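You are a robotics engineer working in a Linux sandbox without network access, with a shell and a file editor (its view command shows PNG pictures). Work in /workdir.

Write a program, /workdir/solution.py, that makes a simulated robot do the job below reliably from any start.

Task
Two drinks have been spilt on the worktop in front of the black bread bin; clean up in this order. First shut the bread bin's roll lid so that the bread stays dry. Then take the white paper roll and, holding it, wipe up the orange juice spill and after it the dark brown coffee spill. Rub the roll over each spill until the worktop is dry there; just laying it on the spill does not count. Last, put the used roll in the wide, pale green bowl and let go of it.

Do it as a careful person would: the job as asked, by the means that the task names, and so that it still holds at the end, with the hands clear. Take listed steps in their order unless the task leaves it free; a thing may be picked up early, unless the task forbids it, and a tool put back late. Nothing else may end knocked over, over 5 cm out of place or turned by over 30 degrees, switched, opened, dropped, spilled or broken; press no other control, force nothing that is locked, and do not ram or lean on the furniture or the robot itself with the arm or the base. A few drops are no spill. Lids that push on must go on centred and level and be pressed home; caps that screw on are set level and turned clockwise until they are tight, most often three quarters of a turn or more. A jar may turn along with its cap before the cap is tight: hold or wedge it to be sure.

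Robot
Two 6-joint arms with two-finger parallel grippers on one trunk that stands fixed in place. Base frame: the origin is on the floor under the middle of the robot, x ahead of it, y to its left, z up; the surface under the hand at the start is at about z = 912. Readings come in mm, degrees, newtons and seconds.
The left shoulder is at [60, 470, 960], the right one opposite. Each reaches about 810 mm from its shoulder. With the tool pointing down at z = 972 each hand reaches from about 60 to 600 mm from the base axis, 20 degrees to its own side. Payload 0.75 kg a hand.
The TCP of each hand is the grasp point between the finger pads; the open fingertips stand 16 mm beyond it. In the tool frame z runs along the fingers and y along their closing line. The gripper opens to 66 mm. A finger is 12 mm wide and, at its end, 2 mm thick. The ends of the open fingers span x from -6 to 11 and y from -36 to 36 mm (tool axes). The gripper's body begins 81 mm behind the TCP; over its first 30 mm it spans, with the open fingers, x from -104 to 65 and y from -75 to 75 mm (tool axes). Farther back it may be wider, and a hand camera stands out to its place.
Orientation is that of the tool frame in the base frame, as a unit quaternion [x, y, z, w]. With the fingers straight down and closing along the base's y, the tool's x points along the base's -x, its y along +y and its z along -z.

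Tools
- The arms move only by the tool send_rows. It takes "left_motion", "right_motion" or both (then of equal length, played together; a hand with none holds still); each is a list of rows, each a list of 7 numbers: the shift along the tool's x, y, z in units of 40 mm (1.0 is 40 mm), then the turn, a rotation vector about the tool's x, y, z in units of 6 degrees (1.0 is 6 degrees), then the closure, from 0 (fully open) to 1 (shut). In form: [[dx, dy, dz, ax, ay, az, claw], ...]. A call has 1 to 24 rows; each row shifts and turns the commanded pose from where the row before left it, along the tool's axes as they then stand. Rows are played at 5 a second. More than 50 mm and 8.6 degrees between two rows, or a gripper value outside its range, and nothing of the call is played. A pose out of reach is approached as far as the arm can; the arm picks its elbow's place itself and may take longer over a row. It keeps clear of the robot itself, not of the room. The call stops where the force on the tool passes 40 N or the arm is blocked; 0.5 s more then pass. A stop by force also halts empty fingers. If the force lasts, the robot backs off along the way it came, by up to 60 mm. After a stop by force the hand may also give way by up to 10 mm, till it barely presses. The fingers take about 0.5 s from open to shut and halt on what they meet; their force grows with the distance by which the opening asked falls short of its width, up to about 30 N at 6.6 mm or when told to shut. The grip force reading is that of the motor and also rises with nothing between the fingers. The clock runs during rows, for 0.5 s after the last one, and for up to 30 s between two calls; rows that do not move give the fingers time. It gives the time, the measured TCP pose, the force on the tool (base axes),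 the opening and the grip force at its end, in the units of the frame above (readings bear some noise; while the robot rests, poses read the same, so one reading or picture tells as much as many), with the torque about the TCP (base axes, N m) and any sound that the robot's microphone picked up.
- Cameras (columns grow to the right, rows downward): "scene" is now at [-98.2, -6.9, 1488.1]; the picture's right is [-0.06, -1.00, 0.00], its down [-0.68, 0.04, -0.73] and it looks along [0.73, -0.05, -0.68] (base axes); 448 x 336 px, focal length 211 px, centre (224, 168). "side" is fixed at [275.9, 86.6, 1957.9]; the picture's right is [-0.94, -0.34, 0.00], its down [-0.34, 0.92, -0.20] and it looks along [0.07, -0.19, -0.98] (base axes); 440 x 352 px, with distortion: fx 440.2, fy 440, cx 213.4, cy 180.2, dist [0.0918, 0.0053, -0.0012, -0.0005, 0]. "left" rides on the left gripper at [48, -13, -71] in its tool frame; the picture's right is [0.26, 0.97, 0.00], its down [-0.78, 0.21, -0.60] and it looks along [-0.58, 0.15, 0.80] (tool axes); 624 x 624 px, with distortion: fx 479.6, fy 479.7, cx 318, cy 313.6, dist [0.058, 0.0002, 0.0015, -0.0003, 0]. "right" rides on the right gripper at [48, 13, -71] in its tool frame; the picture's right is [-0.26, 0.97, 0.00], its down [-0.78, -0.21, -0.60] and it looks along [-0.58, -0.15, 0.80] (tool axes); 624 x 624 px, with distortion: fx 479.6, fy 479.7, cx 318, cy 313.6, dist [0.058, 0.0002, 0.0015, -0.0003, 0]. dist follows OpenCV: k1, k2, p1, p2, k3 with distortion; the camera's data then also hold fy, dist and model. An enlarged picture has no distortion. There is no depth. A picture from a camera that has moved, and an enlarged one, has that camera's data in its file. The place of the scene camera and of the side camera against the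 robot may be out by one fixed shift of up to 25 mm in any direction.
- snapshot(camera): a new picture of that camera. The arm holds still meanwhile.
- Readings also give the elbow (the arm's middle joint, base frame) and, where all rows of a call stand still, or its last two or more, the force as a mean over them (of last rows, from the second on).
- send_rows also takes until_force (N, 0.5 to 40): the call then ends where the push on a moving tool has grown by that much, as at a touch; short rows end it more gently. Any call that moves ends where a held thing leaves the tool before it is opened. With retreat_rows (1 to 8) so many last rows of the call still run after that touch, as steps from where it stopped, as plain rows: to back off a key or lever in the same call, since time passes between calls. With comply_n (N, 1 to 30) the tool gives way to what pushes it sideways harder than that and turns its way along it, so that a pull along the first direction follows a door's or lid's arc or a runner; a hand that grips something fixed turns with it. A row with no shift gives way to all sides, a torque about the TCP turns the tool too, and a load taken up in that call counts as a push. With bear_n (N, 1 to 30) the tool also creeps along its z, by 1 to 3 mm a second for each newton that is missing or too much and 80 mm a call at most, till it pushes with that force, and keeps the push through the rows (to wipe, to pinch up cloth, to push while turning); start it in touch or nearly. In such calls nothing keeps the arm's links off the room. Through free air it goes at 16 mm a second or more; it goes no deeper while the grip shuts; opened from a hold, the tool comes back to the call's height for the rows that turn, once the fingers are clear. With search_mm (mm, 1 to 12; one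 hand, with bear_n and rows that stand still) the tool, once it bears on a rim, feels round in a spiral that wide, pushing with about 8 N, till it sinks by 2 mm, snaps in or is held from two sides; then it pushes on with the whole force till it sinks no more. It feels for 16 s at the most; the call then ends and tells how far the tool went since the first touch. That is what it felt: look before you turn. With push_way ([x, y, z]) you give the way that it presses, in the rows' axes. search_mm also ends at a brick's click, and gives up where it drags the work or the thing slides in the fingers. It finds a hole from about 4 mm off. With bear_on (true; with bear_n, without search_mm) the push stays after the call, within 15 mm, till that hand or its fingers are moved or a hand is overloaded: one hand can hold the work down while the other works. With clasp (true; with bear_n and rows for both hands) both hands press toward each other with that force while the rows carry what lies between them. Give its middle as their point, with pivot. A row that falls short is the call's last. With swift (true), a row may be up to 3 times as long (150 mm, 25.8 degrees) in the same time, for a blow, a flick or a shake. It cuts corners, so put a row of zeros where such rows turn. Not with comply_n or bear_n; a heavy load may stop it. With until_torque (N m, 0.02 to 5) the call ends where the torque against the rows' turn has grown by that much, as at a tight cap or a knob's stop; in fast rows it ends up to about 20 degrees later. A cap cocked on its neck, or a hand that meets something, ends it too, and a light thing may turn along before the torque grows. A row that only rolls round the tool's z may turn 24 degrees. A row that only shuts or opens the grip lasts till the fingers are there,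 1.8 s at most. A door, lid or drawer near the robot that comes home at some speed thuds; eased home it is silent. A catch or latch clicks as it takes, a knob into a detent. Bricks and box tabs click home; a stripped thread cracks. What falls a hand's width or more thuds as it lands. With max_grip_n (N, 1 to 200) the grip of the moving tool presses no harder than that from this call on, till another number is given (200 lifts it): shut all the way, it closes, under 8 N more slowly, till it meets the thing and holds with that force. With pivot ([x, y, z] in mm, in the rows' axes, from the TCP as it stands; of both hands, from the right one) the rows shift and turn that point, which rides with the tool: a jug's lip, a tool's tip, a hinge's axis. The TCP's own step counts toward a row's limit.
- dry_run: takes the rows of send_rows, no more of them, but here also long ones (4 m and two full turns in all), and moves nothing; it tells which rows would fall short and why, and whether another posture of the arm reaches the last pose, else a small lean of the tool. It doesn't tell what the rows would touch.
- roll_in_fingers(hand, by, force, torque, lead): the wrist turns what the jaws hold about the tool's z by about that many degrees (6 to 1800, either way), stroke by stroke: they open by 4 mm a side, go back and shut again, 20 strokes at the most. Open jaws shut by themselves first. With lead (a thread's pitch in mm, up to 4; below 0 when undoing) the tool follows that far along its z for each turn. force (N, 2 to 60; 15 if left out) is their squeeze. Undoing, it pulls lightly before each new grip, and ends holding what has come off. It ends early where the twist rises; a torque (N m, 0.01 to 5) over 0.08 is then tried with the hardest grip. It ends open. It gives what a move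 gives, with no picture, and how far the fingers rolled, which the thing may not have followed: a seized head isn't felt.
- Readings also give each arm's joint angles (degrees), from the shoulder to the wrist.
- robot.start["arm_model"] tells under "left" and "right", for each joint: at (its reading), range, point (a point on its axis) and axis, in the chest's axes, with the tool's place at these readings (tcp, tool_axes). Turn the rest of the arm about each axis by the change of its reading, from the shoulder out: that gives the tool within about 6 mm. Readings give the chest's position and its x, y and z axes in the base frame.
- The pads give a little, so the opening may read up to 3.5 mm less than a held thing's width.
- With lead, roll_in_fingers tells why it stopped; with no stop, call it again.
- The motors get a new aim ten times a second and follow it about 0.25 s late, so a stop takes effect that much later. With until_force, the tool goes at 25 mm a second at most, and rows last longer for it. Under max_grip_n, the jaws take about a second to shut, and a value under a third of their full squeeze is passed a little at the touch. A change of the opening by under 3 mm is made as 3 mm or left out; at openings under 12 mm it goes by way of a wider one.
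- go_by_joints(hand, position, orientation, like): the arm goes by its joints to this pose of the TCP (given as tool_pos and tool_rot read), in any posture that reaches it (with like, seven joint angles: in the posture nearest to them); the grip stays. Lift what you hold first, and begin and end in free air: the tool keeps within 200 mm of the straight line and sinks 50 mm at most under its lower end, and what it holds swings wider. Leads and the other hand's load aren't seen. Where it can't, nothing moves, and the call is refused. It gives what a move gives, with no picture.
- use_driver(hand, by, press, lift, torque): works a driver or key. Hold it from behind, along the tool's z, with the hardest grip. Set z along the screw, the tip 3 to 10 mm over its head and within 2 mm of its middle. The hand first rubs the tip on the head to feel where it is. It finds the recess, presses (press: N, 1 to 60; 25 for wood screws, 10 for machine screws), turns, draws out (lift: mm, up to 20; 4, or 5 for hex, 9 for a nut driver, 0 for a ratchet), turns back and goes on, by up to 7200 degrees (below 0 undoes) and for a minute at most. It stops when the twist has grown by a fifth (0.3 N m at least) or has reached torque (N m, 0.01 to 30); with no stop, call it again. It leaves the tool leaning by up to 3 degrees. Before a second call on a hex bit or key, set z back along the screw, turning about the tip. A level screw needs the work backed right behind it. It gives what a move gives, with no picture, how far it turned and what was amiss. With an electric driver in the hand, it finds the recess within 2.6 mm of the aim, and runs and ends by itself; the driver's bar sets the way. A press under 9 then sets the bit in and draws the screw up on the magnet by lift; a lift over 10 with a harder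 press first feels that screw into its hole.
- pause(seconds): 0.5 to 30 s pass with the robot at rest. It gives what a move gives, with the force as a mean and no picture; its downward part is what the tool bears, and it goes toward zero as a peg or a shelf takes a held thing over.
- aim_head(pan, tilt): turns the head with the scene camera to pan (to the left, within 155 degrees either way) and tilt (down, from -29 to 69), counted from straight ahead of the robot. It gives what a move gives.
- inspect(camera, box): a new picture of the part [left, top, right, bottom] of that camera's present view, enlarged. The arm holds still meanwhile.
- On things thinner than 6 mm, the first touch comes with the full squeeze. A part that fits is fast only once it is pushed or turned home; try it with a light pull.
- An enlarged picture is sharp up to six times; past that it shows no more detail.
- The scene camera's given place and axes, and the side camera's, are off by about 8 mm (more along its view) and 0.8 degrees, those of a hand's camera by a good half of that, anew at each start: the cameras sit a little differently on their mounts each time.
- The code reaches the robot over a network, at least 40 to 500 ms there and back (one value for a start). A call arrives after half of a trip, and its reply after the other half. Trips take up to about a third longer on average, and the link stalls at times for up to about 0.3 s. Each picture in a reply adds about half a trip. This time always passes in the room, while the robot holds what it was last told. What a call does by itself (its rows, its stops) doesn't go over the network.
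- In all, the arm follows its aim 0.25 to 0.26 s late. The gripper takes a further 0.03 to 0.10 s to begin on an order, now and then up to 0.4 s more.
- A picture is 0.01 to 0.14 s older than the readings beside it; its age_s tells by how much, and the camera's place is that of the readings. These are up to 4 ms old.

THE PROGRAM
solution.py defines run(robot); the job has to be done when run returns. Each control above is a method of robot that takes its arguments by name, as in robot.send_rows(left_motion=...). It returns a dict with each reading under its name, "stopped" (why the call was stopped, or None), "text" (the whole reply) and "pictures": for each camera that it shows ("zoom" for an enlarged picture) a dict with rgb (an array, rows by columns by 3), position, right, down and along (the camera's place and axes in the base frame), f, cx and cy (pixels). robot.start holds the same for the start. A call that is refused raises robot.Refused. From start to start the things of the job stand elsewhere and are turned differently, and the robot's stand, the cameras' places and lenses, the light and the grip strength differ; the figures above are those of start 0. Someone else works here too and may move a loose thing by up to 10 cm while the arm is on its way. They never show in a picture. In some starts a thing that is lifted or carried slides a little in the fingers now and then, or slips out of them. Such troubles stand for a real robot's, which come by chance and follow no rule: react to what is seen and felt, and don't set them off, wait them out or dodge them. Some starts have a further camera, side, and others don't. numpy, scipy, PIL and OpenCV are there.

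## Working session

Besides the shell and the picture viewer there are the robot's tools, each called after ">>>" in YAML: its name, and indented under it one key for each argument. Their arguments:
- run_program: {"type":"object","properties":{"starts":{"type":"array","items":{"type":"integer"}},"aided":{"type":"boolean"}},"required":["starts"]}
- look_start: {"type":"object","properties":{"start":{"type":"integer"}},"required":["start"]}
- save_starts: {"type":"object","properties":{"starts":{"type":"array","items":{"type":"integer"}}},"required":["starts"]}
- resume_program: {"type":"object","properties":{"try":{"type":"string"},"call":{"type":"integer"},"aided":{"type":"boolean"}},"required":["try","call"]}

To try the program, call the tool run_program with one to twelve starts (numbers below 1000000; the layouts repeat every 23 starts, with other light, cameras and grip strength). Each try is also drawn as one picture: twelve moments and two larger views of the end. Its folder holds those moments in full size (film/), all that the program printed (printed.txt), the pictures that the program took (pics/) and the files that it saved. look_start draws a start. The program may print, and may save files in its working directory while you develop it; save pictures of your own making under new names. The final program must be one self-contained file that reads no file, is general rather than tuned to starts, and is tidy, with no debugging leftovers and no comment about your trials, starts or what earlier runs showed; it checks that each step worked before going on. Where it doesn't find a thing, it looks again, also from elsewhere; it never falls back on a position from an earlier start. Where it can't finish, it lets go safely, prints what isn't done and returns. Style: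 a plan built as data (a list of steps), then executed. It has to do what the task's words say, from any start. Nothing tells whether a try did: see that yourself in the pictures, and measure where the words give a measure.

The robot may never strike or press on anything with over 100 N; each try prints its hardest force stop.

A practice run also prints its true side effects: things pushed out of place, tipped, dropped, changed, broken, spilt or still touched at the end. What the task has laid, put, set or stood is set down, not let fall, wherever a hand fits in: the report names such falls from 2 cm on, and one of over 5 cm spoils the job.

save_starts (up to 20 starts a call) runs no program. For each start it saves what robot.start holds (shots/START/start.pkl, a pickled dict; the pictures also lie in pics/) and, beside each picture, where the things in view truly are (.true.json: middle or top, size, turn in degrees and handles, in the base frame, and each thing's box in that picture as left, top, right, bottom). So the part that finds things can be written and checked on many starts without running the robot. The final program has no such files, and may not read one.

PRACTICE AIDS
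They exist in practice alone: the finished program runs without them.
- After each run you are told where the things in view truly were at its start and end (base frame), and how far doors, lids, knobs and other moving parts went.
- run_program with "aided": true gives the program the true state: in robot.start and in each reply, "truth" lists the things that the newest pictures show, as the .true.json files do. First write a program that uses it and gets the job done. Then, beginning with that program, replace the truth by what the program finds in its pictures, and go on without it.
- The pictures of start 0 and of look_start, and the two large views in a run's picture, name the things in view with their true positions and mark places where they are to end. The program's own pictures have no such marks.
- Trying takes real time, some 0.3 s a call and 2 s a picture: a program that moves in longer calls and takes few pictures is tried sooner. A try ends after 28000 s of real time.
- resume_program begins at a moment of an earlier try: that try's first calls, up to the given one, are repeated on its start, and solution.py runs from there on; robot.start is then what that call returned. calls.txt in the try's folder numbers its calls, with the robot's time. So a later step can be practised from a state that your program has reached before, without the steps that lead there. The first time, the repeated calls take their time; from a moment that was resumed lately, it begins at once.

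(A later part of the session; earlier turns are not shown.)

```bash
cd /workdir; sed -n 331,620p dev/p4_job.py; cat dev/p9_debug.py
```

```text
                break
            rise = np.clip((arm.gap - SNUG_GAP) / 0.45, -3, 7) if arm.has_roll() else -7
            z = arm.tcp[2] + rise
            arm.grip(0.1)
            (arm.rise_to if rise > 0 else arm.sink_to)(z, within=1.5)
            arm.grip(1.0)
        if not arm.has_roll():
            raise Trouble("the fingers missed the roll's wall")
        arm.holding = True

    def look_at_held_roll(self, arm, view=None):
        """Sets the offset anew from where the held roll stands. Lets go of it if it leans."""
        scene, place = self.scene, self.roll_place(arm)
        view = view or scene.zoom(at_height((place + scene.bowl) / 2, WORKTOP + 40), 280)
        scene.find_bowl_again(view)
        try:
            seen, lean = fit_roll(view, worktop_colour(view, scene.bowl), place, scene.base_at(place),
                                  hinge=-arm.aim_axes[:, 1])
        except Trouble:
            return
        if abs(lean) > 10:
            self.let_go(arm)
            raise Trouble("the roll had turned in the fingers")
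        self.offsets.append(self.offset + place - seen)
        self.offset = np.median(self.offsets[-3:], axis=0)

    def carry(self, arm, goal, turn):
        """Lifts the roll, takes it behind the bowl to the goal and stands it there."""
        scene, start = self.scene, self.roll_place(arm)
        from_bowl = length(start - scene.bowl) < BOWL_RADIUS
        z = self.stand_z + (RIM_HEIGHT + RIM_CLEARANCE if from_bowl else CARRY_HEIGHT)
        arm.rise_to(z - 15)
        arm.move([arm.aim + 15 * UP], tool_axes(self.turn_of(arm), self.tilt + CARRY_LEAN), step=6)
        arm.rise_to(z)
        path = [goal] if from_bowl else scene.way_round_bowl(start, goal, scene.room() > 12)
        turns = np.linspace(self.turn_of(arm), turn, len(path) + 1)[1:]
        for part in np.array_split(np.arange(len(path)), 1 + len(path) // 20):
            points = self.hand_over(arm, np.array(path)[part], arm.aim[2], turns[part])
            arm.move(points, tool_axes(turns[part[-1]], self.tilt + CARRY_LEAN), step=14)
            arm.rise_to(z, within=8)
        self.set_down(arm, self.stand_z)

    def set_down(self, arm, z):
        arm.move_by((z + 4 - arm.tcp[2]) * UP, axes=tool_axes(self.turn_of(arm), self.tilt), step=6)
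        arm.move_by(0, rest=10, press=True)

    def slide(self, path, step=8.0):
        """Rubs the roll along a path on the map, pressing it down."""
        arm = self.right
        arm.move(self.hand_over(arm, np.array(path), arm.aim[2], self.turn_of(arm)), step=step, press=True)

    def slide_to(self, goal, free):
        self.slide(self.scene.way_round_bowl(self.roll_place(self.right), goal, free))

    def let_go(self, arm):
        """Takes the push off the standing roll, opens the fingers and leaves."""
        arm.rise_to(arm.tcp[2] + 1.5, within=0)
        arm.back_out()
        arm.park()

    def take_roll(self, attempt=0):
        """Takes the roll in the right hand, unless it has it. The left may have to pass it over."""
        scene = self.scene
        if self.right.holding:
            return
        if self.left.watching:
            self.left.park()
        place = scene.find_roll()
        turn = self.right.bearing_to(place)
        if not self.in_reach(self.right, place, turn, HOLD_TILTS[-1], 6):
            near = self.in_reach(self.right, CELLS, turn, HOLD_TILTS[-1], 30)
            beside = (CELLS - scene.bowl) @ scene.along_bin() > BOWL_RADIUS
            goal = nearest_in(near & beside & (scene.room("coffee") > 10), place)
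            self.grasp(self.left, place, self.tilt_for(self.left, [place, goal]))
            self.carry(self.left, goal, self.turn_of(self.left))
            self.let_go(self.left)
            place = scene.find_roll()
        farthest = rubbing_loop(scene.spills["coffee"], scene.room() > 0)
        self.grasp(self.right, place, self.tilt_for(self.right, [place, *farthest]))

    # Wiping.

    def free_cells(self, name, shun):
        """Where the roll may stand while it wipes this spill."""
        scene = self.scene
        middle = CELLS[scene.spills[name]].mean(0)
        free = (scene.room(shun) > 0) & ((CELLS - scene.bowl) @ scene.inward > 0)
        free &= self.in_reach(self.right, CELLS, self.right.bearing_to(middle), self.tilt, 0)
        labels, _ = ndimage.label(free)
        return labels == labels[cell_of(nearest_in(free, middle))]

    def check_spill(self, name):
        """Looks at the spill, the bowl, the bin and the roll. Gives the cells the roll hides."""
        scene, arm = self.scene, self.right
        view = scene.zoom(at_height(scene.bowl + [120, -30], WORKTOP), 270)
        self.look_at_held_roll(arm, view)
        place, self.stand_z = self.roll_place(arm), arm.tcp[2]
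        scene.find_bin_again(view)
        views = [view]
        if self.left.watching and self.left.alignment:
            views.append(self.left.view().moved(*self.left.alignment))
        hidden = [each.behind(place, ROLL_RADIUS + 12, np.linspace(0, ROLL_HEIGHT, 8)) for each in views]
        for each, cells in zip(views, hidden):
            scene.note_wet(each, name, cells)
        return hidden[0]

    def ease_bowl(self, name, shun):
        """Eases the bowl aside with the roll, a little, where its rim overhangs what is wet."""
        scene = self.scene
        cells = CELLS[scene.wet[name]]
        under_rim = BOWL_RADIUS + RIM_GAP - length(cells - scene.bowl)
        way = unit(scene.bowl - cells[under_rim.argmax()])
        nudges = np.arange(1, under_rim.max() + 4)
        nudges = nudges[length(scene.bowl + nudges[:, None] * way - scene.first_bowl) < MOST_NUDGE]
        if not len(nudges):
            return
        goal, free = scene.bowl + nudges[-1] * way, self.free_cells(name, shun)
        start = nearest_in(free, scene.bowl - (BOWL_RADIUS + ROLL_RADIUS + 25) * way)
        self.slide_to(start, free)
        aim = goal - (BOWL_RADIUS + ROLL_RADIUS - NUDGE_SLACK) * way
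        for _ in range(4):
            self.slide([aim], step=3)
            scene.look_at_bowl()
            short = (goal - scene.bowl) @ way
            if short < 1.5:
                break
            aim = aim + min(short + 1, 6) * way
        self.slide([start])
        self.check_spill(name)

    def rub(self, name, shun, wet, laps):
        """Rubs round and round over every patch of these cells."""
        free = self.free_cells(name, shun)
        for cluster in patches(distance_to(wet) < 20, 0):
            loop = rubbing_loop(cluster & wet, free)
            self.slide_to(loop[0], free)
            rounds = int(np.clip(100 * laps / max(path_length(loop), 1), laps, 3 * laps))
            self.slide(np.tile(loop, (rounds, 1)))
            passed = np.zeros_like(free)
            passed[cell_of(loop)] = True
            self.scene.wet[name] &= ~(cluster & wet) | (distance_to(passed) > ROLL_RADIUS + 2)

    def rub_along_bin(self, name, shun, wet):
        """Rubs to and fro over these cells, brushing the bin but never its handle's ends.

        Each call goes a little farther in, so that the bin gives way. Once it resists, none follows.
        """
        scene, end = self.scene, HANDLE_LENGTH / 2
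        push = self.pushes[0] - max(scene.recess(), 0)
        later, self.pushes = self.pushes[1:], ()
        asides = (CELLS[wet] - scene.front) @ scene.along_bin()
        for first, last, jut in ((10 - end, end - 10, HANDLE_JUT), (end + 40, BIN_WIDTH / 2, PLINTH),
                                 (-BIN_WIDTH / 2, -end - 40, PLINTH)):
            near = asides[(asides > first - 18) & (asides < last + 18)]
            if len(near):
                right = np.clip(near.min() - 15, first, last - 35)
                left = np.clip(near.max() + 15, right + 35, last)
                marks = np.array([[right, -10]] + [[right, push - 3], [left, push - 3], [left, push], [right, push]] * 6
                                 + [[right, -14]]) - [0, ROLL_RADIUS + jut]
                path = scene.front + marks @ [scene.along_bin(), scene.inward]
                self.slide_to(path[0], self.free_cells(name, shun))
                self.slide(path, step=5)
        self.pushes = later

    def stand_aside(self, name, shun, place):
        """Slides the roll out of the cameras' way. A last short stroke back sets it upright."""
        free = self.free_cells(name, shun)
        goal = nearest_in(free & (self.scene.room(shun) > 4), self.scene.off_handle(place))
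        path = self.scene.way_round_bowl(self.roll_place(self.right), goal, free)
        self.slide([*path, *path[:-5:-1]])

    def wipe(self, attempt, name, shun=None, watch=False):
        """Rubs a spill, looks, and rubs what is left, until the worktop is dry there."""
        scene, arm = self.scene, self.right
        self.take_roll()
        middle = CELLS[scene.spills[name]].mean(0)
        turn, free = arm.bearing_to(middle), self.free_cells(name, shun)
        if arm.tcp[2] > self.stand_z + 12 or distance_to(free)[cell_of(self.roll_place(arm))] > 25:
            self.carry(arm, nearest_in(free & (scene.room(shun) > 12), middle), turn)
        place = nearest_in(free, self.roll_place(arm))
        arm.move([self.hand_over(arm, place, arm.aim[2], turn)], tool_axes(turn, self.tilt), step=4, press=True)
        self.check_spill(name)
        if watch and not self.left.watching:
            self.look_under_rim(self.left, name)
        while area(scene.wet[name]) >= SPECK and self.rounds[name] < RUB_ROUNDS:
            count = self.rounds[name]
            if count:
                self.ease_bowl(name, shun)
            at_bin = scene.wet[name] & (scene.bin_distance(CELLS) < 8) & (count > 0)
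            in_open, enough = scene.wet[name] & ~at_bin, 0 if self.pushes == BIN_PUSHES else DROP
            go_on_at_bin = area(at_bin) > enough and self.pushes and scene.recess() < MOST_RECESS
            if not (in_open.any() or go_on_at_bin):
                break
            self.rub(name, shun if count < 3 else None, in_open, 4 if count else 6)
            self.rounds[name] += 1
            if go_on_at_bin:
                self.rub_along_bin(name, shun, at_bin)
            for aside in (-200, 130):
                self.stand_aside(name, shun, middle + [0, aside])
                if not (self.check_spill(name) & scene.spills[name]).any():
                    break
        if area(scene.wet[name]) > DROPS:
            self.undone.append(f"wipe up the last {area(scene.wet[name]):.0f} mm2 of the {name}")

    # Putting the roll away.

    def put_in_bowl(self, attempt):
        """Lifts the roll over the rim, stands it on the bowl's floor and lets go."""
        scene, arm = self.scene, self.right
        if self.left.watching:
            self.left.park()
        self.take_roll()
        inside = length(self.roll_place(arm) - scene.bowl) < BOWL_RADIUS / 3
        z = self.stand_z + (FLOOR_HEIGHT if inside else RIM_HEIGHT) + RIM_CLEARANCE
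        arm.rise_to(z)
        for _ in range(8):
            scene.look_at_bowl()
            way = scene.bowl - self.roll_place(arm)
            if length(way) < 7:
                break
            arm.move_by(at_height(unit(way) * min(length(way), 60), 0), step=8)
            arm.rise_to(z, within=4)
        else:
            raise Trouble("the roll does not come over the bowl")
        self.set_down(arm, self.stand_z + FLOOR_HEIGHT)
        scene.look_at_bowl()
        if length(scene.bowl - self.roll_place(arm)) > BOWL_RADIUS / 3:
            raise Trouble("the roll has come down beside the bowl's floor")
        self.let_go(arm)
        if length(scene.find_roll() - scene.bowl) > BOWL_RADIUS / 2:
            raise Trouble("the roll is not in the bowl")

    # When something goes wrong.

    def recover(self):
        """Brings each hand to where any step can begin anew."""
        if self.left.holding:
            self.set_down(self.left, self.stand_z)
            self.let_go(self.left)
        for arm in (self.right, self.left):
            if not (arm.holding or arm.watching):
                if arm.tcp[2] < WORKTOP + 200:
                    arm.back_out()
                arm.park()

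    def give_up(self):
        if self.right.holding:
            self.set_down(self.right, self.stand_z + self.scene.base_at(self.roll_place(self.right)) - WORKTOP)
            self.let_go(self.right)
        self.left.watching = False
        self.recover()


# What is to be done, the method that does and checks it, its arguments, and how often to try.
PLAN = [
    ("find the bowl, the bin and the spills", Job.look_round, {}, 3),
    ("see how far the juice runs under the bowl", Job.map_juice, {}, 2),
    ("shut the bread bin", Job.shut_lid, {}, 4),
    ("take the paper roll", Job.take_roll, {}, 5),
    ("wipe up the juice", Job.wipe, {"name": "juice", "shun": "coffee"}, 12),
    ("wipe up the coffee", Job.wipe, {"name": "coffee", "watch": True}, 12),
    ("put the roll in the bowl", Job.put_in_bowl, {}, 6),
    ("make sure that the bin is still shut", Job.shut_lid, {}, 4),
]


def run(robot):
    job = Job(robot)
    for index, (what, method, arguments, tries) in enumerate(PLAN):
        for attempt in range(tries):
            try:
                if attempt:
                    job.recover()
                method(job, attempt, **arguments)
                break
            except (Trouble, robot.Refused) as trouble:
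                print(f"{what}: {trouble}")
        else:
            try:
                job.give_up()
            except (Trouble, robot.Refused) as trouble:
                print(f"letting go: {trouble}")
            job.undone += [step[0] for step in PLAN[index:]]
            break
    print("Not done: " + "; ".join(job.undone) if job.undone else "Done.")


# ---- development wrapper
import builtins, traceback, pickle, functools
np.set_printoptions(precision=1, suppress=True, linewidth=220)
_f = open('log.txt', 'w')
def log(*a):
    _f.write(' '.join(str(x) for x in a) + '\n'); _f.flush()
def print(*a):
    builtins.print(*a); log('!!!!', *a)
    if 'Done' not in a[0]: log(traceback.format_exc()[-700:])
_S = {'n': 0, 'truth': {}, 'job': None, 'k': 0}
class _Robot:
    def __init__(s, r): s.r = r; s.start = r.start; s.Refused = r.Refused
    def __getattr__(s, name):
        def call(**kw):
            rep = getattr(s.r, name)(**kw); _S['n'] += 1
            if name in ('send_rows', 'go_by_joints'):
                side = kw.get('hand') or ('left' if 'left_motion' in kw else 'right'); arm = getattr(_S['job'], side)
                ex = [l for l in rep['text'].split('\n') if not l.startswith(('clock', 'left_', 'right_', 'chest', 'head', 'left j', 'right j'))]
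                log('  ', _S['n'], side[0], len(kw.get(side + '_motion', [])), 'B' if 'bear_n' in kw else '', 't', rep['clock'], 'tcp', rep[side + '_tool_pos'], 'aim', arm.aim, 'F', rep[side + '_wrist_force'], 'gap', rep[side + '_finger_gap'], ex or '', rep['stopped'] or '')
            elif 'truth' in rep:
                log('  ', _S['n'], name, kw.get('camera', ''), [(t['name'][:6], t['centre'], t.get('tilt', t.get('now')), t.get('yaw')) for t in rep['truth'] if t['name'] in ('toilet roll', 'pasta bowl', 'bread bin roll')])
            else: log('  ', _S['n'], name, kw.get('camera', ''))
            return rep
        return call
def _brief(v):
    if isinstance(v, np.ndarray): return v if v.size < 7 else '[%s]' % (v.sum() if v.dtype == bool else len(v))
    if isinstance(v, (tuple, list)): return ' '.join(str(_brief(x)) for x in v[:4])
    if isinstance(v, float): return round(v, 2)
    return v if isinstance(v, (int, str, dict, type(None))) else getattr(v, 'name', '')
def _wrap(f, state=False):
    @functools.wraps(f)
    def g(*a, **k):
        if state: log('>', f.__name__, *[_brief(x) for x in a[1:]])
        r = f(*a, **k); j = _S['job']; s = j.scene
        log('<', f.__name__, _brief(r), *(('off', j.offset, 'z', j.stand_z, 'bowl', s.bowl, 'front', s.front, round(bearing(s.inward), 1), {n: int(w.sum() * 4) for n, w in s.wet.items()}) if state and hasattr(s, 'wet') else ()))
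        if f.__name__ in ('check_spill', 'look_under_rim'):
            im = np.zeros(CELLS.shape[:2] + (3,), np.uint8); im[s.room() > 0] = 60; im[s.spills['juice'] | s.spills['coffee']] += 40; im[length(CELLS - s.bowl) < 103] = (90, 140, 90); im[s.bin_distance(CELLS) == 0] = (120, 60, 60)
            im[s.wet['juice']] = (0, 160, 255); im[s.wet['coffee']] = (0, 0, 255)
            if 'loop' in _S: im[cell_of(_S['loop'])] = 255
            cv2.imwrite('map_%03d.png' % _S['n'], im[20:260, 40:320][::-1, ::-1])
        if f.__name__ == 'rubbing_loop': _S['loop'] = r
        return r
    return g
for _n in ('fit_core', 'fit_roll', 'fit_fingers', 'spot_roll', 'align_with_map', 'rubbing_loop'): globals()[_n] = _wrap(globals()[_n])
Scene.handle_angle = _wrap(Scene.handle_angle)
for _n in ('grasp', 'carry', 'check_spill', 'ease_bowl', 'rub', 'rub_along_bin', 'set_down', 'look_under_rim', 'let_go', 'recover', 'look_at_held_roll'): setattr(Job, _n, _wrap(getattr(Job, _n), True))
PLAN = [(w, _wrap(m, True), a, t) for w, m, a, t in PLAN]
_init = Job.__init__
def _init2(self, robot): _init(self, robot); _S['job'] = self
Job.__init__ = _init2
_run = run
def run(robot):
    r = _Robot(robot); _run(r)
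    j = _S['job']; s = j.scene
    try:
        s.zoom(at_height(s.bowl + [120, -30], WORKTOP), 230)
        t = s.bowl + j.offset + [80, -70]
        j.right.move([[t[0], t[1] - 215, 1110]], tool_axes(90, 22)); r.snapshot(camera='right'); j.right.park()
    except Exception as e: log('dev look', e)
```

>>> run_program:
  starts: [131,133,115,116,117,118,119,120,121,122,123,124]

```text
start 131: the program ran to its end; ended at 432 s after 227 calls; force stops 0; side effects: none; picture: runs/030_start131/film.png
truly, at the start (base frame, mm): bread bin roll middle [822.0, -175.0, 1076.0], turned to 48.0 degrees (shut 0.0, open 68.0); toilet roll middle [506.0, 14.0, 962.0], turned 111.0 degrees; pasta bowl4 top [396.0, -179.0, 919.0], turned -94.0 degrees; checked tea towel middle [418.0, 390.0, 982.0], its own corners [[427.0, 264.0, 931.0], [443.0, 476.0, 920.0], [399.0, 515.0, 969.0], [411.0, 284.0, 941.0]], 25% lying open; pasta bowl middle [396.0, -179.0, 935.0], turned -94.0 degrees; food tub middle [535.0, 463.0, 978.0], turned 0.0 degrees; food tub middle [535.0, 465.0, 961.0], turned 0.0 degrees; glass middle [588.0, 303.0, 978.0], turned 0.0 degrees; washing machine power button middle [299.0, -289.0, 776.0], slid to -0.0 (shut 0.0, open 2.0); dish rack middle [627.0, 395.0, 976.0], turned 0.0 degrees; washing machine program dial middle [291.0, -66.0, 776.0], turned to -0.0 degrees (shut 0.0, open 315.0); washing machine start button middle [299.0, -344.0, 776.0], slid to -0.0 (shut 0.0, open 2.0); mixing bowl middle [700.0, 467.0, 983.0], turned 0.0 degrees
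truly, at the end (base frame, mm): bread bin roll middle [725.0, -172.0, 1037.0], turned to -0.0 degrees (shut 0.0, open 68.0); toilet roll middle [375.0, -151.0, 969.0], turned 86.0 degrees; pasta bowl4 top [380.0, -155.0, 919.0], turned -97.0 degrees; checked tea towel middle [418.0, 390.0, 982.0], its own corners [[427.0, 264.0, 931.0], [443.0, 476.0, 920.0], [399.0, 515.0, 969.0], [411.0, 284.0, 941.0]], 25% lying open; food tub middle [535.0, 463.0, 978.0], turned 0.0 degrees; food tub middle [535.0, 465.0, 961.0], turned 0.0 degrees; glass middle [588.0, 303.0, 978.0], turned 0.0 degrees; oven function knob middle [318.0, -550.0, 788.0], turned to 0.0 degrees (shut 0.0, open 270.0); pasta bowl middle [380.0, -155.0, 935.0], turned -97.0 degrees; dish rack middle [627.0, 395.0, 976.0], turned 0.0 degrees; mixing bowl middle [700.0, 467.0, 983.0], turned 0.0 degrees
truly, parts that move: bread bin roll turns from 0 (shut) to 68 (open) degrees: 48 at the start, -0 to 48 on the way, -0 at the end; washing machine power button slides from 0 (shut) to 2 (open) mm: -0 at the start, -0 to -0 on the way, -0 at the end; washing machine program dial turns from 0 (shut) to 315 (open) degrees: -0 at the start, -0 to -0 on the way, -0 at the end; washing machine start button slides from 0 (shut) to 2 (open) mm: -0 at the start, -0 to -0 on the way, -0 at the end; oven function knob turns from 0 (shut) to 270 (open) degrees: 0 at the start, 0 to 0 on the way, 0 at the end; oven temperature knob turns from 0 (shut) to 260 (open) degrees: 0 at the start, 0 to 0 on the way, 0 at the end; left wall socket switch turns from -7 (shut) to 7 (open) degrees: 7 at the start, 7 to 7 on the way, 7 at the end; right wall socket switch turns from -7 (shut) to 7 (open) degrees: 7 at the start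, 7 to 7 on the way, 7 at the end
take the paper roll: the roll's core is not where it was
wipe up the coffee: the roll had turned in the fingers
wipe up the coffee: the roll's core is not where it was
Done.

start 133: the program ran to its end; ended at 637 s after 217 calls; force stops 0; side effects: none; picture: runs/030_start133/film.png
truly, at the start (base frame, mm): bread bin roll middle [772.0, -175.0, 1076.0], turned to 48.0 degrees (shut 0.0, open 68.0); toilet roll middle [394.0, 36.0, 962.0], turned 13.0 degrees; pasta bowl4 top [356.0, -175.0, 919.0], turned 9.0 degrees; checked tea towel middle [368.0, 390.0, 982.0], its own corners [[377.0, 264.0, 931.0], [393.0, 476.0, 920.0], [349.0, 515.0, 969.0], [361.0, 284.0, 941.0]], 25% lying open; pasta bowl middle [356.0, -175.0, 935.0], turned 9.0 degrees; food tub middle [485.0, 463.0, 978.0], turned 0.0 degrees; food tub middle [485.0, 465.0, 961.0], turned 0.0 degrees; glass middle [538.0, 303.0, 978.0], turned 0.0 degrees; dish rack middle [577.0, 395.0, 976.0], turned 0.0 degrees; mixing bowl middle [650.0, 467.0, 983.0], turned 0.0 degrees; dish brush middle [677.0, 645.0, 1030.0], turned 1.0 degrees; washing machine power button middle [249.0, -289.0, 776.0], slid to -0.0 (shut 0.0, open 2.0); washing machine start button middle [249.0, -344.0, 776.0], slid to -0.0 (shut 0.0, open 2.0); bowl middle [650.0, 322.0, 964.0], turned 0.0 degrees; washing machine program dial middle [241.0, -66.0, 776.0], turned to -0.0 degrees (shut 0.0, open 315.0)
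truly, at the end (base frame, mm): bread bin roll middle [678.0, -171.0, 1037.0], turned to -0.0 degrees (shut 0.0, open 68.0); toilet roll middle [331.0, -149.0, 969.0], turned 9.0 degrees; pasta bowl4 top [336.0, -150.0, 919.0], turned 10.0 degrees; checked tea towel middle [368.0, 390.0, 982.0], its own corners [[377.0, 264.0, 931.0], [393.0, 476.0, 920.0], [349.0, 515.0, 969.0], [361.0, 284.0, 941.0]], 25% lying open; food tub middle [485.0, 463.0, 978.0], turned 0.0 degrees; food tub middle [485.0, 465.0, 961.0], turned 0.0 degrees; glass middle [538.0, 303.0, 978.0], turned 0.0 degrees; dish rack middle [577.0, 395.0, 976.0], turned 0.0 degrees; oven function knob middle [268.0, -550.0, 788.0], turned to 0.0 degrees (shut 0.0, open 270.0); mixing bowl middle [650.0, 467.0, 983.0], turned 0.0 degrees; pasta bowl middle [336.0, -150.0, 935.0], turned 10.0 degrees; large frying pan middle [592.0, -530.0, 954.0], turned 154.0 degrees; bowl middle [650.0, 322.0, 964.0], turned 0.0 degrees
truly, parts that move: bread bin roll turns from 0 (shut) to 68 (open) degrees: 48 at the start, -0 to 48 on the way, -0 at the end; washing machine power button slides from 0 (shut) to 2 (open) mm: -0 at the start, -0 to -0 on the way, -0 at the end; washing machine start button slides from 0 (shut) to 2 (open) mm: -0 at the start, -0 to -0 on the way, -0 at the end; washing machine program dial turns from 0 (shut) to 315 (open) degrees: -0 at the start, -0 to -0 on the way, -0 at the end; oven function knob turns from 0 (shut) to 270 (open) degrees: 0 at the start, 0 to 0 on the way, 0 at the end; oven temperature knob turns from 0 (shut) to 260 (open) degrees: 0 at the start, 0 to 0 on the way, 0 at the end; left wall socket switch turns from -7 (shut) to 7 (open) degrees: 7 at the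 start, 7 to 7 on the way, 7 at the end; right wall socket switch turns from -7 (shut) to 7 (open) degrees: 7 at the start, 7 to 7 on the way, 7 at the end
Done.

start 115: the program ran to its end; ended at 462 s after 195 calls; force stops 0; side effects: none; picture: runs/030_start115/film.png
truly, at the start (base frame, mm): bread bin roll middle [772.0, -175.0, 1076.0], turned to 48.0 degrees (shut 0.0, open 68.0); toilet roll middle [354.0, 58.0, 962.0], turned -164.0 degrees; pasta bowl4 top [340.0, -170.0, 919.0], turned 0.0 degrees; checked tea towel middle [368.0, 390.0, 982.0], its own corners [[377.0, 264.0, 931.0], [393.0, 476.0, 920.0], [349.0, 515.0, 969.0], [361.0, 284.0, 941.0]], 25% lying open; pasta bowl middle [340.0, -170.0, 935.0], turned 0.0 degrees; food tub middle [485.0, 463.0, 978.0], turned 0.0 degrees; food tub middle [485.0, 465.0, 961.0], turned 0.0 degrees; glass middle [538.0, 303.0, 978.0], turned 0.0 degrees; dish rack middle [577.0, 395.0, 976.0], turned 0.0 degrees; mixing bowl middle [650.0, 467.0, 983.0], turned 0.0 degrees; dish brush middle [677.0, 645.0, 1030.0], turned 1.0 degrees; bowl middle [650.0, 322.0, 964.0], turned 0.0 degrees
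truly, at the end (base frame, mm): bread bin roll middle [677.0, -171.0, 1037.0], turned to -0.0 degrees (shut 0.0, open 68.0); toilet roll middle [313.0, -153.0, 972.0], turned 158.0 degrees; pasta bowl4 top [326.0, -154.0, 919.0], turned 0.0 degrees; checked tea towel middle [368.0, 390.0, 982.0], its own corners [[377.0, 264.0, 931.0], [393.0, 476.0, 920.0], [349.0, 515.0, 969.0], [361.0, 284.0, 941.0]], 25% lying open; food tub middle [485.0, 463.0, 978.0], turned 0.0 degrees; food tub middle [485.0, 465.0, 961.0], turned 0.0 degrees; glass middle [538.0, 303.0, 978.0], turned 0.0 degrees; dish rack middle [577.0, 395.0, 976.0], turned 0.0 degrees; mixing bowl middle [650.0, 467.0, 983.0], turned 0.0 degrees; pasta bowl middle [326.0, -154.0, 935.0], turned 0.0 degrees; oven function knob middle [268.0, -550.0, 788.0], turned to 0.0 degrees (shut 0.0, open 270.0); large frying pan middle [592.0, -530.0, 954.0], turned 154.0 degrees; bowl middle [650.0, 322.0, 964.0], turned 0.0 degrees
truly, parts that move: bread bin roll turns from 0 (shut) to 68 (open) degrees: 48 at the start, -0 to 48 on the way, -0 at the end; oven function knob turns from 0 (shut) to 270 (open) degrees: 0 at the start, 0 to 0 on the way, 0 at the end; washing machine start button slides from 0 (shut) to 2 (open) mm: -0 at the start, -0 to -0 on the way, -0 at the end; washing machine power button slides from 0 (shut) to 2 (open) mm: -0 at the start, -0 to -0 on the way, -0 at the end; oven temperature knob turns from 0 (shut) to 260 (open) degrees: 0 at the start, 0 to 0 on the way, 0 at the end; left wall socket switch turns from -7 (shut) to 7 (open) degrees: 7 at the start, 7 to 7 on the way, 7 at the end; right wall socket switch turns from -7 (shut) to 7 (open) degrees: 7 at the start,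 7 to 7 on the way, 7 at the end; washing machine program dial turns from 0 (shut) to 315 (open) degrees: -0 at the start, -0 to -0 on the way, -0 at the end
wipe up the coffee: the roll had turned in the fingers
Done.

start 116: the program ran to its end; ended at 104 s after 58 calls; force stops 4, the hardest at 40 N; side effects: toilet roll4 was laid on the spill, not wiped over it; picture: runs/030_start116/film.png
truly, at the start (base frame, mm): bread bin roll middle [822.0, -175.0, 1076.0], turned to 48.0 degrees (shut 0.0, open 68.0); toilet roll middle [410.0, 20.0, 962.0], turned -6.0 degrees; pasta bowl4 top [390.0, -170.0, 919.0], turned 0.0 degrees; checked tea towel middle [418.0, 390.0, 982.0], its own corners [[427.0, 264.0, 931.0], [443.0, 476.0, 920.0], [399.0, 515.0, 969.0], [411.0, 284.0, 941.0]], 25% lying open; pasta bowl middle [390.0, -170.0, 935.0], turned 0.0 degrees; food tub middle [535.0, 463.0, 978.0], turned 0.0 degrees; food tub middle [535.0, 465.0, 961.0], turned 0.0 degrees; glass middle [588.0, 303.0, 978.0], turned 0.0 degrees; dish rack middle [627.0, 395.0, 976.0], turned 0.0 degrees; washing machine power button middle [299.0, -289.0, 776.0], slid to -0.0 (shut 0.0, open 2.0); washing machine program dial middle [291.0, -66.0, 776.0], turned to -0.0 degrees (shut 0.0, open 315.0); washing machine start button middle [299.0, -344.0, 776.0], slid to -0.0 (shut 0.0, open 2.0); mixing bowl middle [700.0, 467.0, 983.0], turned 0.0 degrees
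truly, at the end (base frame, mm): bread bin roll middle [822.0, -174.0, 1076.0], turned to 48.7 degrees (shut 0.0, open 68.0); toilet roll middle [410.0, 20.0, 962.0], turned -6.0 degrees; pasta bowl4 top [390.0, -170.0, 919.0], turned 0.0 degrees; checked tea towel middle [418.0, 390.0, 982.0], its own corners [[427.0, 264.0, 931.0], [443.0, 476.0, 920.0], [399.0, 515.0, 969.0], [411.0, 284.0, 941.0]], 25% lying open; food tub middle [535.0, 463.0, 978.0], turned 0.0 degrees; food tub middle [535.0, 465.0, 961.0], turned 0.0 degrees; glass middle [588.0, 303.0, 978.0], turned 0.0 degrees; pasta bowl middle [390.0, -170.0, 935.0], turned 0.0 degrees; oven function knob middle [318.0, -550.0, 788.0], turned to 0.0 degrees (shut 0.0, open 270.0); dish rack middle [627.0, 395.0, 976.0], turned 0.0 degrees; mixing bowl middle [700.0, 467.0, 983.0], turned 0.0 degrees
truly, parts that move: bread bin roll turns from 0 (shut) to 68 (open) degrees: 48 at the start, 48 to 49.8 on the way, 48.7 at the end; washing machine power button slides from 0 (shut) to 2 (open) mm: -0 at the start, -0 to -0 on the way, -0 at the end; washing machine program dial turns from 0 (shut) to 315 (open) degrees: -0 at the start, -0 to -0 on the way, -0 at the end; washing machine start button slides from 0 (shut) to 2 (open) mm: -0 at the start, -0 to -0 on the way, -0 at the end; oven function knob turns from 0 (shut) to 270 (open) degrees: 0 at the start, 0 to 0 on the way, 0 at the end; oven temperature knob turns from 0 (shut) to 260 (open) degrees: 0 at the start, 0 to 0 on the way, 0 at the end; left wall socket switch turns from -7 (shut) to 7 (open) degrees: 7 at the start, 7 to 7 on the way, 7 at the end; right wall socket switch turns from -7 (shut) to 7 (open) degrees: 7 at the start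, 7 to 7 on the way, 7 at the end
shut the bread bin: stopped: stopped in row 12 (right hand): the force on the tool passed its limit at 40 N (the readings are from after the stop); the commanded pose is now the measured one
shut the bread bin: stopped: stopped in row 11 (right hand): the force on the tool passed its limit at 40 N (the readings are from after the stop); the commanded pose is now the measured one
shut the bread bin: stopped: stopped in row 12 (right hand): the force on the tool passed its limit at 40 N (the readings are from after the stop); the commanded pose is now the measured one
shut the bread bin: stopped: stopped in row 12 (right hand): the force on the tool passed its limit at 40 N (the readings are from after the stop); the commanded pose is now the measured one
Not done: shut the bread bin; take the paper roll; wipe up the juice; wipe up the coffee; put the roll in the bowl; make sure that the bin is still shut

start 117: the program ran to its end; ended at 553 s after 193 calls; force stops 0; side effects: none; picture: runs/030_start117/film.png
truly, at the start (base frame, mm): bread bin roll middle [822.0, -175.0, 1076.0], turned to 48.0 degrees (shut 0.0, open 68.0); toilet roll middle [366.0, 52.0, 962.0], turned 174.0 degrees; pasta bowl4 top [397.0, -162.0, 919.0], turned 83.0 degrees; checked tea towel middle [418.0, 390.0, 982.0], its own corners [[427.0, 264.0, 931.0], [443.0, 476.0, 920.0], [399.0, 515.0, 969.0], [411.0, 284.0, 941.0]], 25% lying open; pasta bowl middle [397.0, -162.0, 935.0], turned 83.0 degrees; food tub middle [535.0, 463.0, 978.0], turned 0.0 degrees; food tub middle [535.0, 465.0, 961.0], turned 0.0 degrees; glass middle [588.0, 303.0, 978.0], turned 0.0 degrees; dish rack middle [627.0, 395.0, 976.0], turned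 0.0 degrees; washing machine power button middle [299.0, -289.0, 776.0], slid to -0.0 (shut 0.0, open 2.0); washing machine program dial middle [291.0, -66.0, 776.0], turned to -0.0 degrees (shut 0.0, open 315.0); washing machine start button middle [299.0, -344.0, 776.0], slid to -0.0 (shut 0.0, open 2.0); mixing bowl middle [700.0, 467.0, 983.0], turned 0.0 degrees
truly, at the end (base frame, mm): bread bin roll middle [726.0, -173.0, 1040.0], turned to 1.4 degrees (shut 0.0, open 68.0); toilet roll middle [365.0, -154.0, 969.0], turned 149.0 degrees; pasta bowl4 top [369.0, -152.0, 919.0], turned 79.0 degrees; checked tea towel middle [418.0, 390.0, 982.0], its own corners [[427.0, 264.0, 931.0], [443.0, 476.0, 920.0], [399.0, 515.0, 969.0], [411.0, 284.0, 941.0]], 25% lying open; food tub middle [535.0, 463.0, 978.0], turned 0.0 degrees; food tub middle [535.0, 465.0, 961.0], turned 0.0 degrees; glass middle [588.0, 303.0, 978.0], turned 0.0 degrees; oven function knob middle [318.0, -550.0, 788.0], turned to 0.0 degrees (shut 0.0, open 270.0); pasta bowl middle [369.0, -152.0, 935.0], turned 79.0 degrees; dish rack middle [627.0, 395.0, 976.0], turned 0.0 degrees; mixing bowl middle [700.0, 467.0, 983.0], turned 0.0 degrees
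truly, parts that move: bread bin roll turns from 0 (shut) to 68 (open) degrees: 48 at the start, -0 to 48 on the way, 1.4 at the end; washing machine power button slides from 0 (shut) to 2 (open) mm: -0 at the start, -0 to -0 on the way, -0 at the end; washing machine program dial turns from 0 (shut) to 315 (open) degrees: -0 at the start, -0 to -0 on the way, -0 at the end; washing machine start button slides from 0 (shut) to 2 (open) mm: -0 at the start, -0 to -0 on the way, -0 at the end; oven function knob turns from 0 (shut) to 270 (open) degrees: 0 at the start, 0 to 0 on the way, 0 at the end; oven temperature knob turns from 0 (shut) to 260 (open) degrees: 0 at the start, 0 to 0 on the way, 0 at the end; left wall socket switch turns from -7 (shut) to 7 (open) degrees: 7 at the start, 7 to 7 on the way, 7 at the end; right wall socket switch turns from -7 (shut) to 7 (open) degrees: 7 at the start, 7 to 7 on the way, 7 at the end
Done.

start 118: the program ran to its end; ended at 410 s after 170 calls; force stops 3, the hardest at 40 N; side effects: none; picture: runs/030_start118/film.png
truly, at the start (base frame, mm): bread bin roll middle [822.0, -175.0, 1076.0], turned to 48.0 degrees (shut 0.0, open 68.0); toilet roll middle [482.0, 41.0, 962.0], turned 45.0 degrees; pasta bowl4 top [390.0, -170.0, 919.0], turned 0.0 degrees; checked tea towel middle [418.0, 390.0, 982.0], its own corners [[427.0, 264.0, 931.0], [443.0, 476.0, 920.0], [399.0, 515.0, 969.0], [411.0, 284.0, 941.0]], 25% lying open; pasta bowl middle [390.0, -170.0, 935.0], turned 0.0 degrees; food tub middle [535.0, 463.0, 978.0], turned 0.0 degrees; food tub middle [535.0, 465.0, 961.0], turned 0.0 degrees; glass middle [588.0, 303.0, 978.0], turned 0.0 degrees; washing machine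 power button middle [299.0, -289.0, 776.0], slid to -0.0 (shut 0.0, open 2.0); dish rack middle [627.0, 395.0, 976.0], turned 0.0 degrees; washing machine start button middle [299.0, -344.0, 776.0], slid to -0.0 (shut 0.0, open 2.0); washing machine program dial middle [291.0, -66.0, 776.0], turned to -0.0 degrees (shut 0.0, open 315.0); mixing bowl middle [700.0, 467.0, 983.0], turned 0.0 degrees
truly, at the end (base frame, mm): bread bin roll middle [728.0, -170.0, 1037.0], turned to -0.0 degrees (shut 0.0, open 68.0); toilet roll middle [378.0, -150.0, 969.0], turned 20.0 degrees; pasta bowl4 top [380.0, -155.0, 919.0], turned 3.0 degrees; checked tea towel middle [418.0, 390.0, 982.0], its own corners [[427.0, 264.0, 931.0], [443.0, 476.0, 920.0], [399.0, 515.0, 969.0], [411.0, 284.0, 941.0]], 25% lying open; food tub middle [535.0, 463.0, 978.0], turned 0.0 degrees; food tub middle [535.0, 465.0, 961.0], turned 0.0 degrees; glass middle [588.0, 303.0, 978.0], turned 0.0 degrees; oven function knob middle [318.0, -550.0, 788.0], turned to 0.0 degrees (shut 0.0, open 270.0); pasta bowl middle [380.0, -155.0, 935.0], turned 3.0 degrees; dish rack middle [627.0, 395.0, 976.0], turned 0.0 degrees; mixing bowl middle [700.0, 467.0, 983.0], turned 0.0 degrees
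truly, parts that move: bread bin roll turns from 0 (shut) to 68 (open) degrees: 48 at the start, -0 to 48 on the way, -0 at the end; washing machine power button slides from 0 (shut) to 2 (open) mm: -0 at the start, -0 to -0 on the way, -0 at the end; washing machine start button slides from 0 (shut) to 2 (open) mm: -0 at the start, -0 to -0 on the way, -0 at the end; washing machine program dial turns from 0 (shut) to 315 (open) degrees: -0 at the start, -0 to -0 on the way, -0 at the end; oven function knob turns from 0 (shut) to 270 (open) degrees: 0 at the start, 0 to 0 on the way, 0 at the end; oven temperature knob turns from 0 (shut) to 260 (open) degrees: 0 at the start, 0 to 0 on the way, 0 at the end; left wall socket switch turns from -7 (shut) to 7 (open) degrees: 7 at the start, 7 to 7 on the way, 7 at the end; right wall socket switch turns from -7 (shut) to 7 (open) degrees: 7 at the start, 7 to 7 on the way, 7 at the end
wipe up the juice: stopped: stopped in row 3 (right hand): the force on the tool passed its limit at 40 N (the readings are from after the stop); the commanded pose is now the measured one
wipe up the juice: stopped: stopped in row 3 (right hand): the force on the tool passed its limit at 40 N (the readings are from after the stop); the commanded pose is now the measured one
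wipe up the juice: stopped: stopped in row 11 (right hand): the force on the tool passed its limit at 40 N (the readings are from after the stop); the commanded pose is now the measured one
Done.

start 119: the program ran to its end; ended at 587 s after 381 calls; force stops 0; side effects: none; picture: runs/030_start119/film.png
truly, at the start (base frame, mm): bread bin roll middle [772.0, -225.0, 1076.0], turned to 48.0 degrees (shut 0.0, open 68.0); toilet roll middle [394.0, -9.0, 962.0], turned 149.0 degrees; pasta bowl4 top [340.0, -220.0, 919.0], turned 0.0 degrees; checked tea towel middle [368.0, 340.0, 982.0], its own corners [[377.0, 214.0, 931.0], [393.0, 426.0, 920.0], [349.0, 465.0, 969.0], [361.0, 234.0, 941.0]], 25% lying open; pasta bowl middle [340.0, -220.0, 935.0], turned 0.0 degrees; food tub middle [485.0, 413.0, 978.0], turned 0.0 degrees; food tub middle [485.0, 415.0, 961.0], turned 0.0 degrees; glass middle [538.0, 253.0, 978.0], turned 0.0 degrees; dish rack middle [577.0, 345.0, 976.0], turned 0.0 degrees; dish brush middle [677.0, 595.0, 1030.0], turned 1.0 degrees; mixing bowl middle [650.0, 417.0, 983.0], turned 0.0 degrees; washing machine power button middle [249.0, -339.0, 776.0], slid to -0.0 (shut 0.0, open 2.0); washing machine start button middle [249.0, -394.0, 776.0], slid to -0.0 (shut 0.0, open 2.0); bottle brush middle [720.0, 553.0, 1032.0], turned 0.0 degrees
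truly, at the end (base frame, mm): bread bin roll middle [670.0, -225.0, 1037.0], turned to -0.0 degrees (shut 0.0, open 68.0); toilet roll middle [522.0, -355.0, 962.0], turned 102.0 degrees; pasta bowl4 top [329.0, -204.0, 919.0], turned 2.0 degrees; checked tea towel middle [368.0, 340.0, 982.0], its own corners [[377.0, 214.0, 931.0], [393.0, 426.0, 920.0], [349.0, 465.0, 969.0], [361.0, 234.0, 941.0]], 25% lying open; food tub middle [485.0, 413.0, 978.0], turned 0.0 degrees; food tub middle [485.0, 415.0, 961.0], turned 0.0 degrees; pasta bowl middle [329.0, -204.0, 935.0], turned 2.0 degrees; glass middle [538.0, 253.0, 978.0], turned 0.0 degrees; dish rack middle [577.0, 345.0, 976.0], turned 0.0 degrees; dish brush middle [677.0, 595.0, 1030.0], turned 1.0 degrees; mixing bowl middle [650.0, 417.0, 983.0], turned 0.0 degrees; oven function knob middle [268.0, -600.0, 788.0], turned to 0.0 degrees (shut 0.0, open 270.0); large frying pan middle [592.0, -580.0, 954.0], turned 154.0 degrees; bottle brush middle [720.0, 553.0, 1032.0], turned 0.0 degrees
truly, parts that move: bread bin roll turns from 0 (shut) to 68 (open) degrees: 48 at the start, -0 to 48 on the way, -0 at the end; washing machine power button slides from 0 (shut) to 2 (open) mm: -0 at the start, -0 to -0 on the way, -0 at the end; washing machine start button slides from 0 (shut) to 2 (open) mm: -0 at the start, -0 to -0 on the way, -0 at the end; oven function knob turns from 0 (shut) to 270 (open) degrees: 0 at the start, 0 to 0 on the way, 0 at the end; oven temperature knob turns from 0 (shut) to 260 (open) degrees: 0 at the start, 0 to 0 on the way, 0 at the end; left wall socket switch turns from -7 (shut) to 7 (open) degrees: 7 at the start, 7 to 7 on the way, 7 at the end; right wall socket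 switch turns from -7 (shut) to 7 (open) degrees: 7 at the start, 7 to 7 on the way, 7 at the end; washing machine soap drawer slides from 0 (shut) to 200 (open) mm: 0 at the start, 0 to 0 on the way, 0 at the end
take the paper roll: the roll's core is not where it was
wipe up the juice: the roll had turned in the fingers
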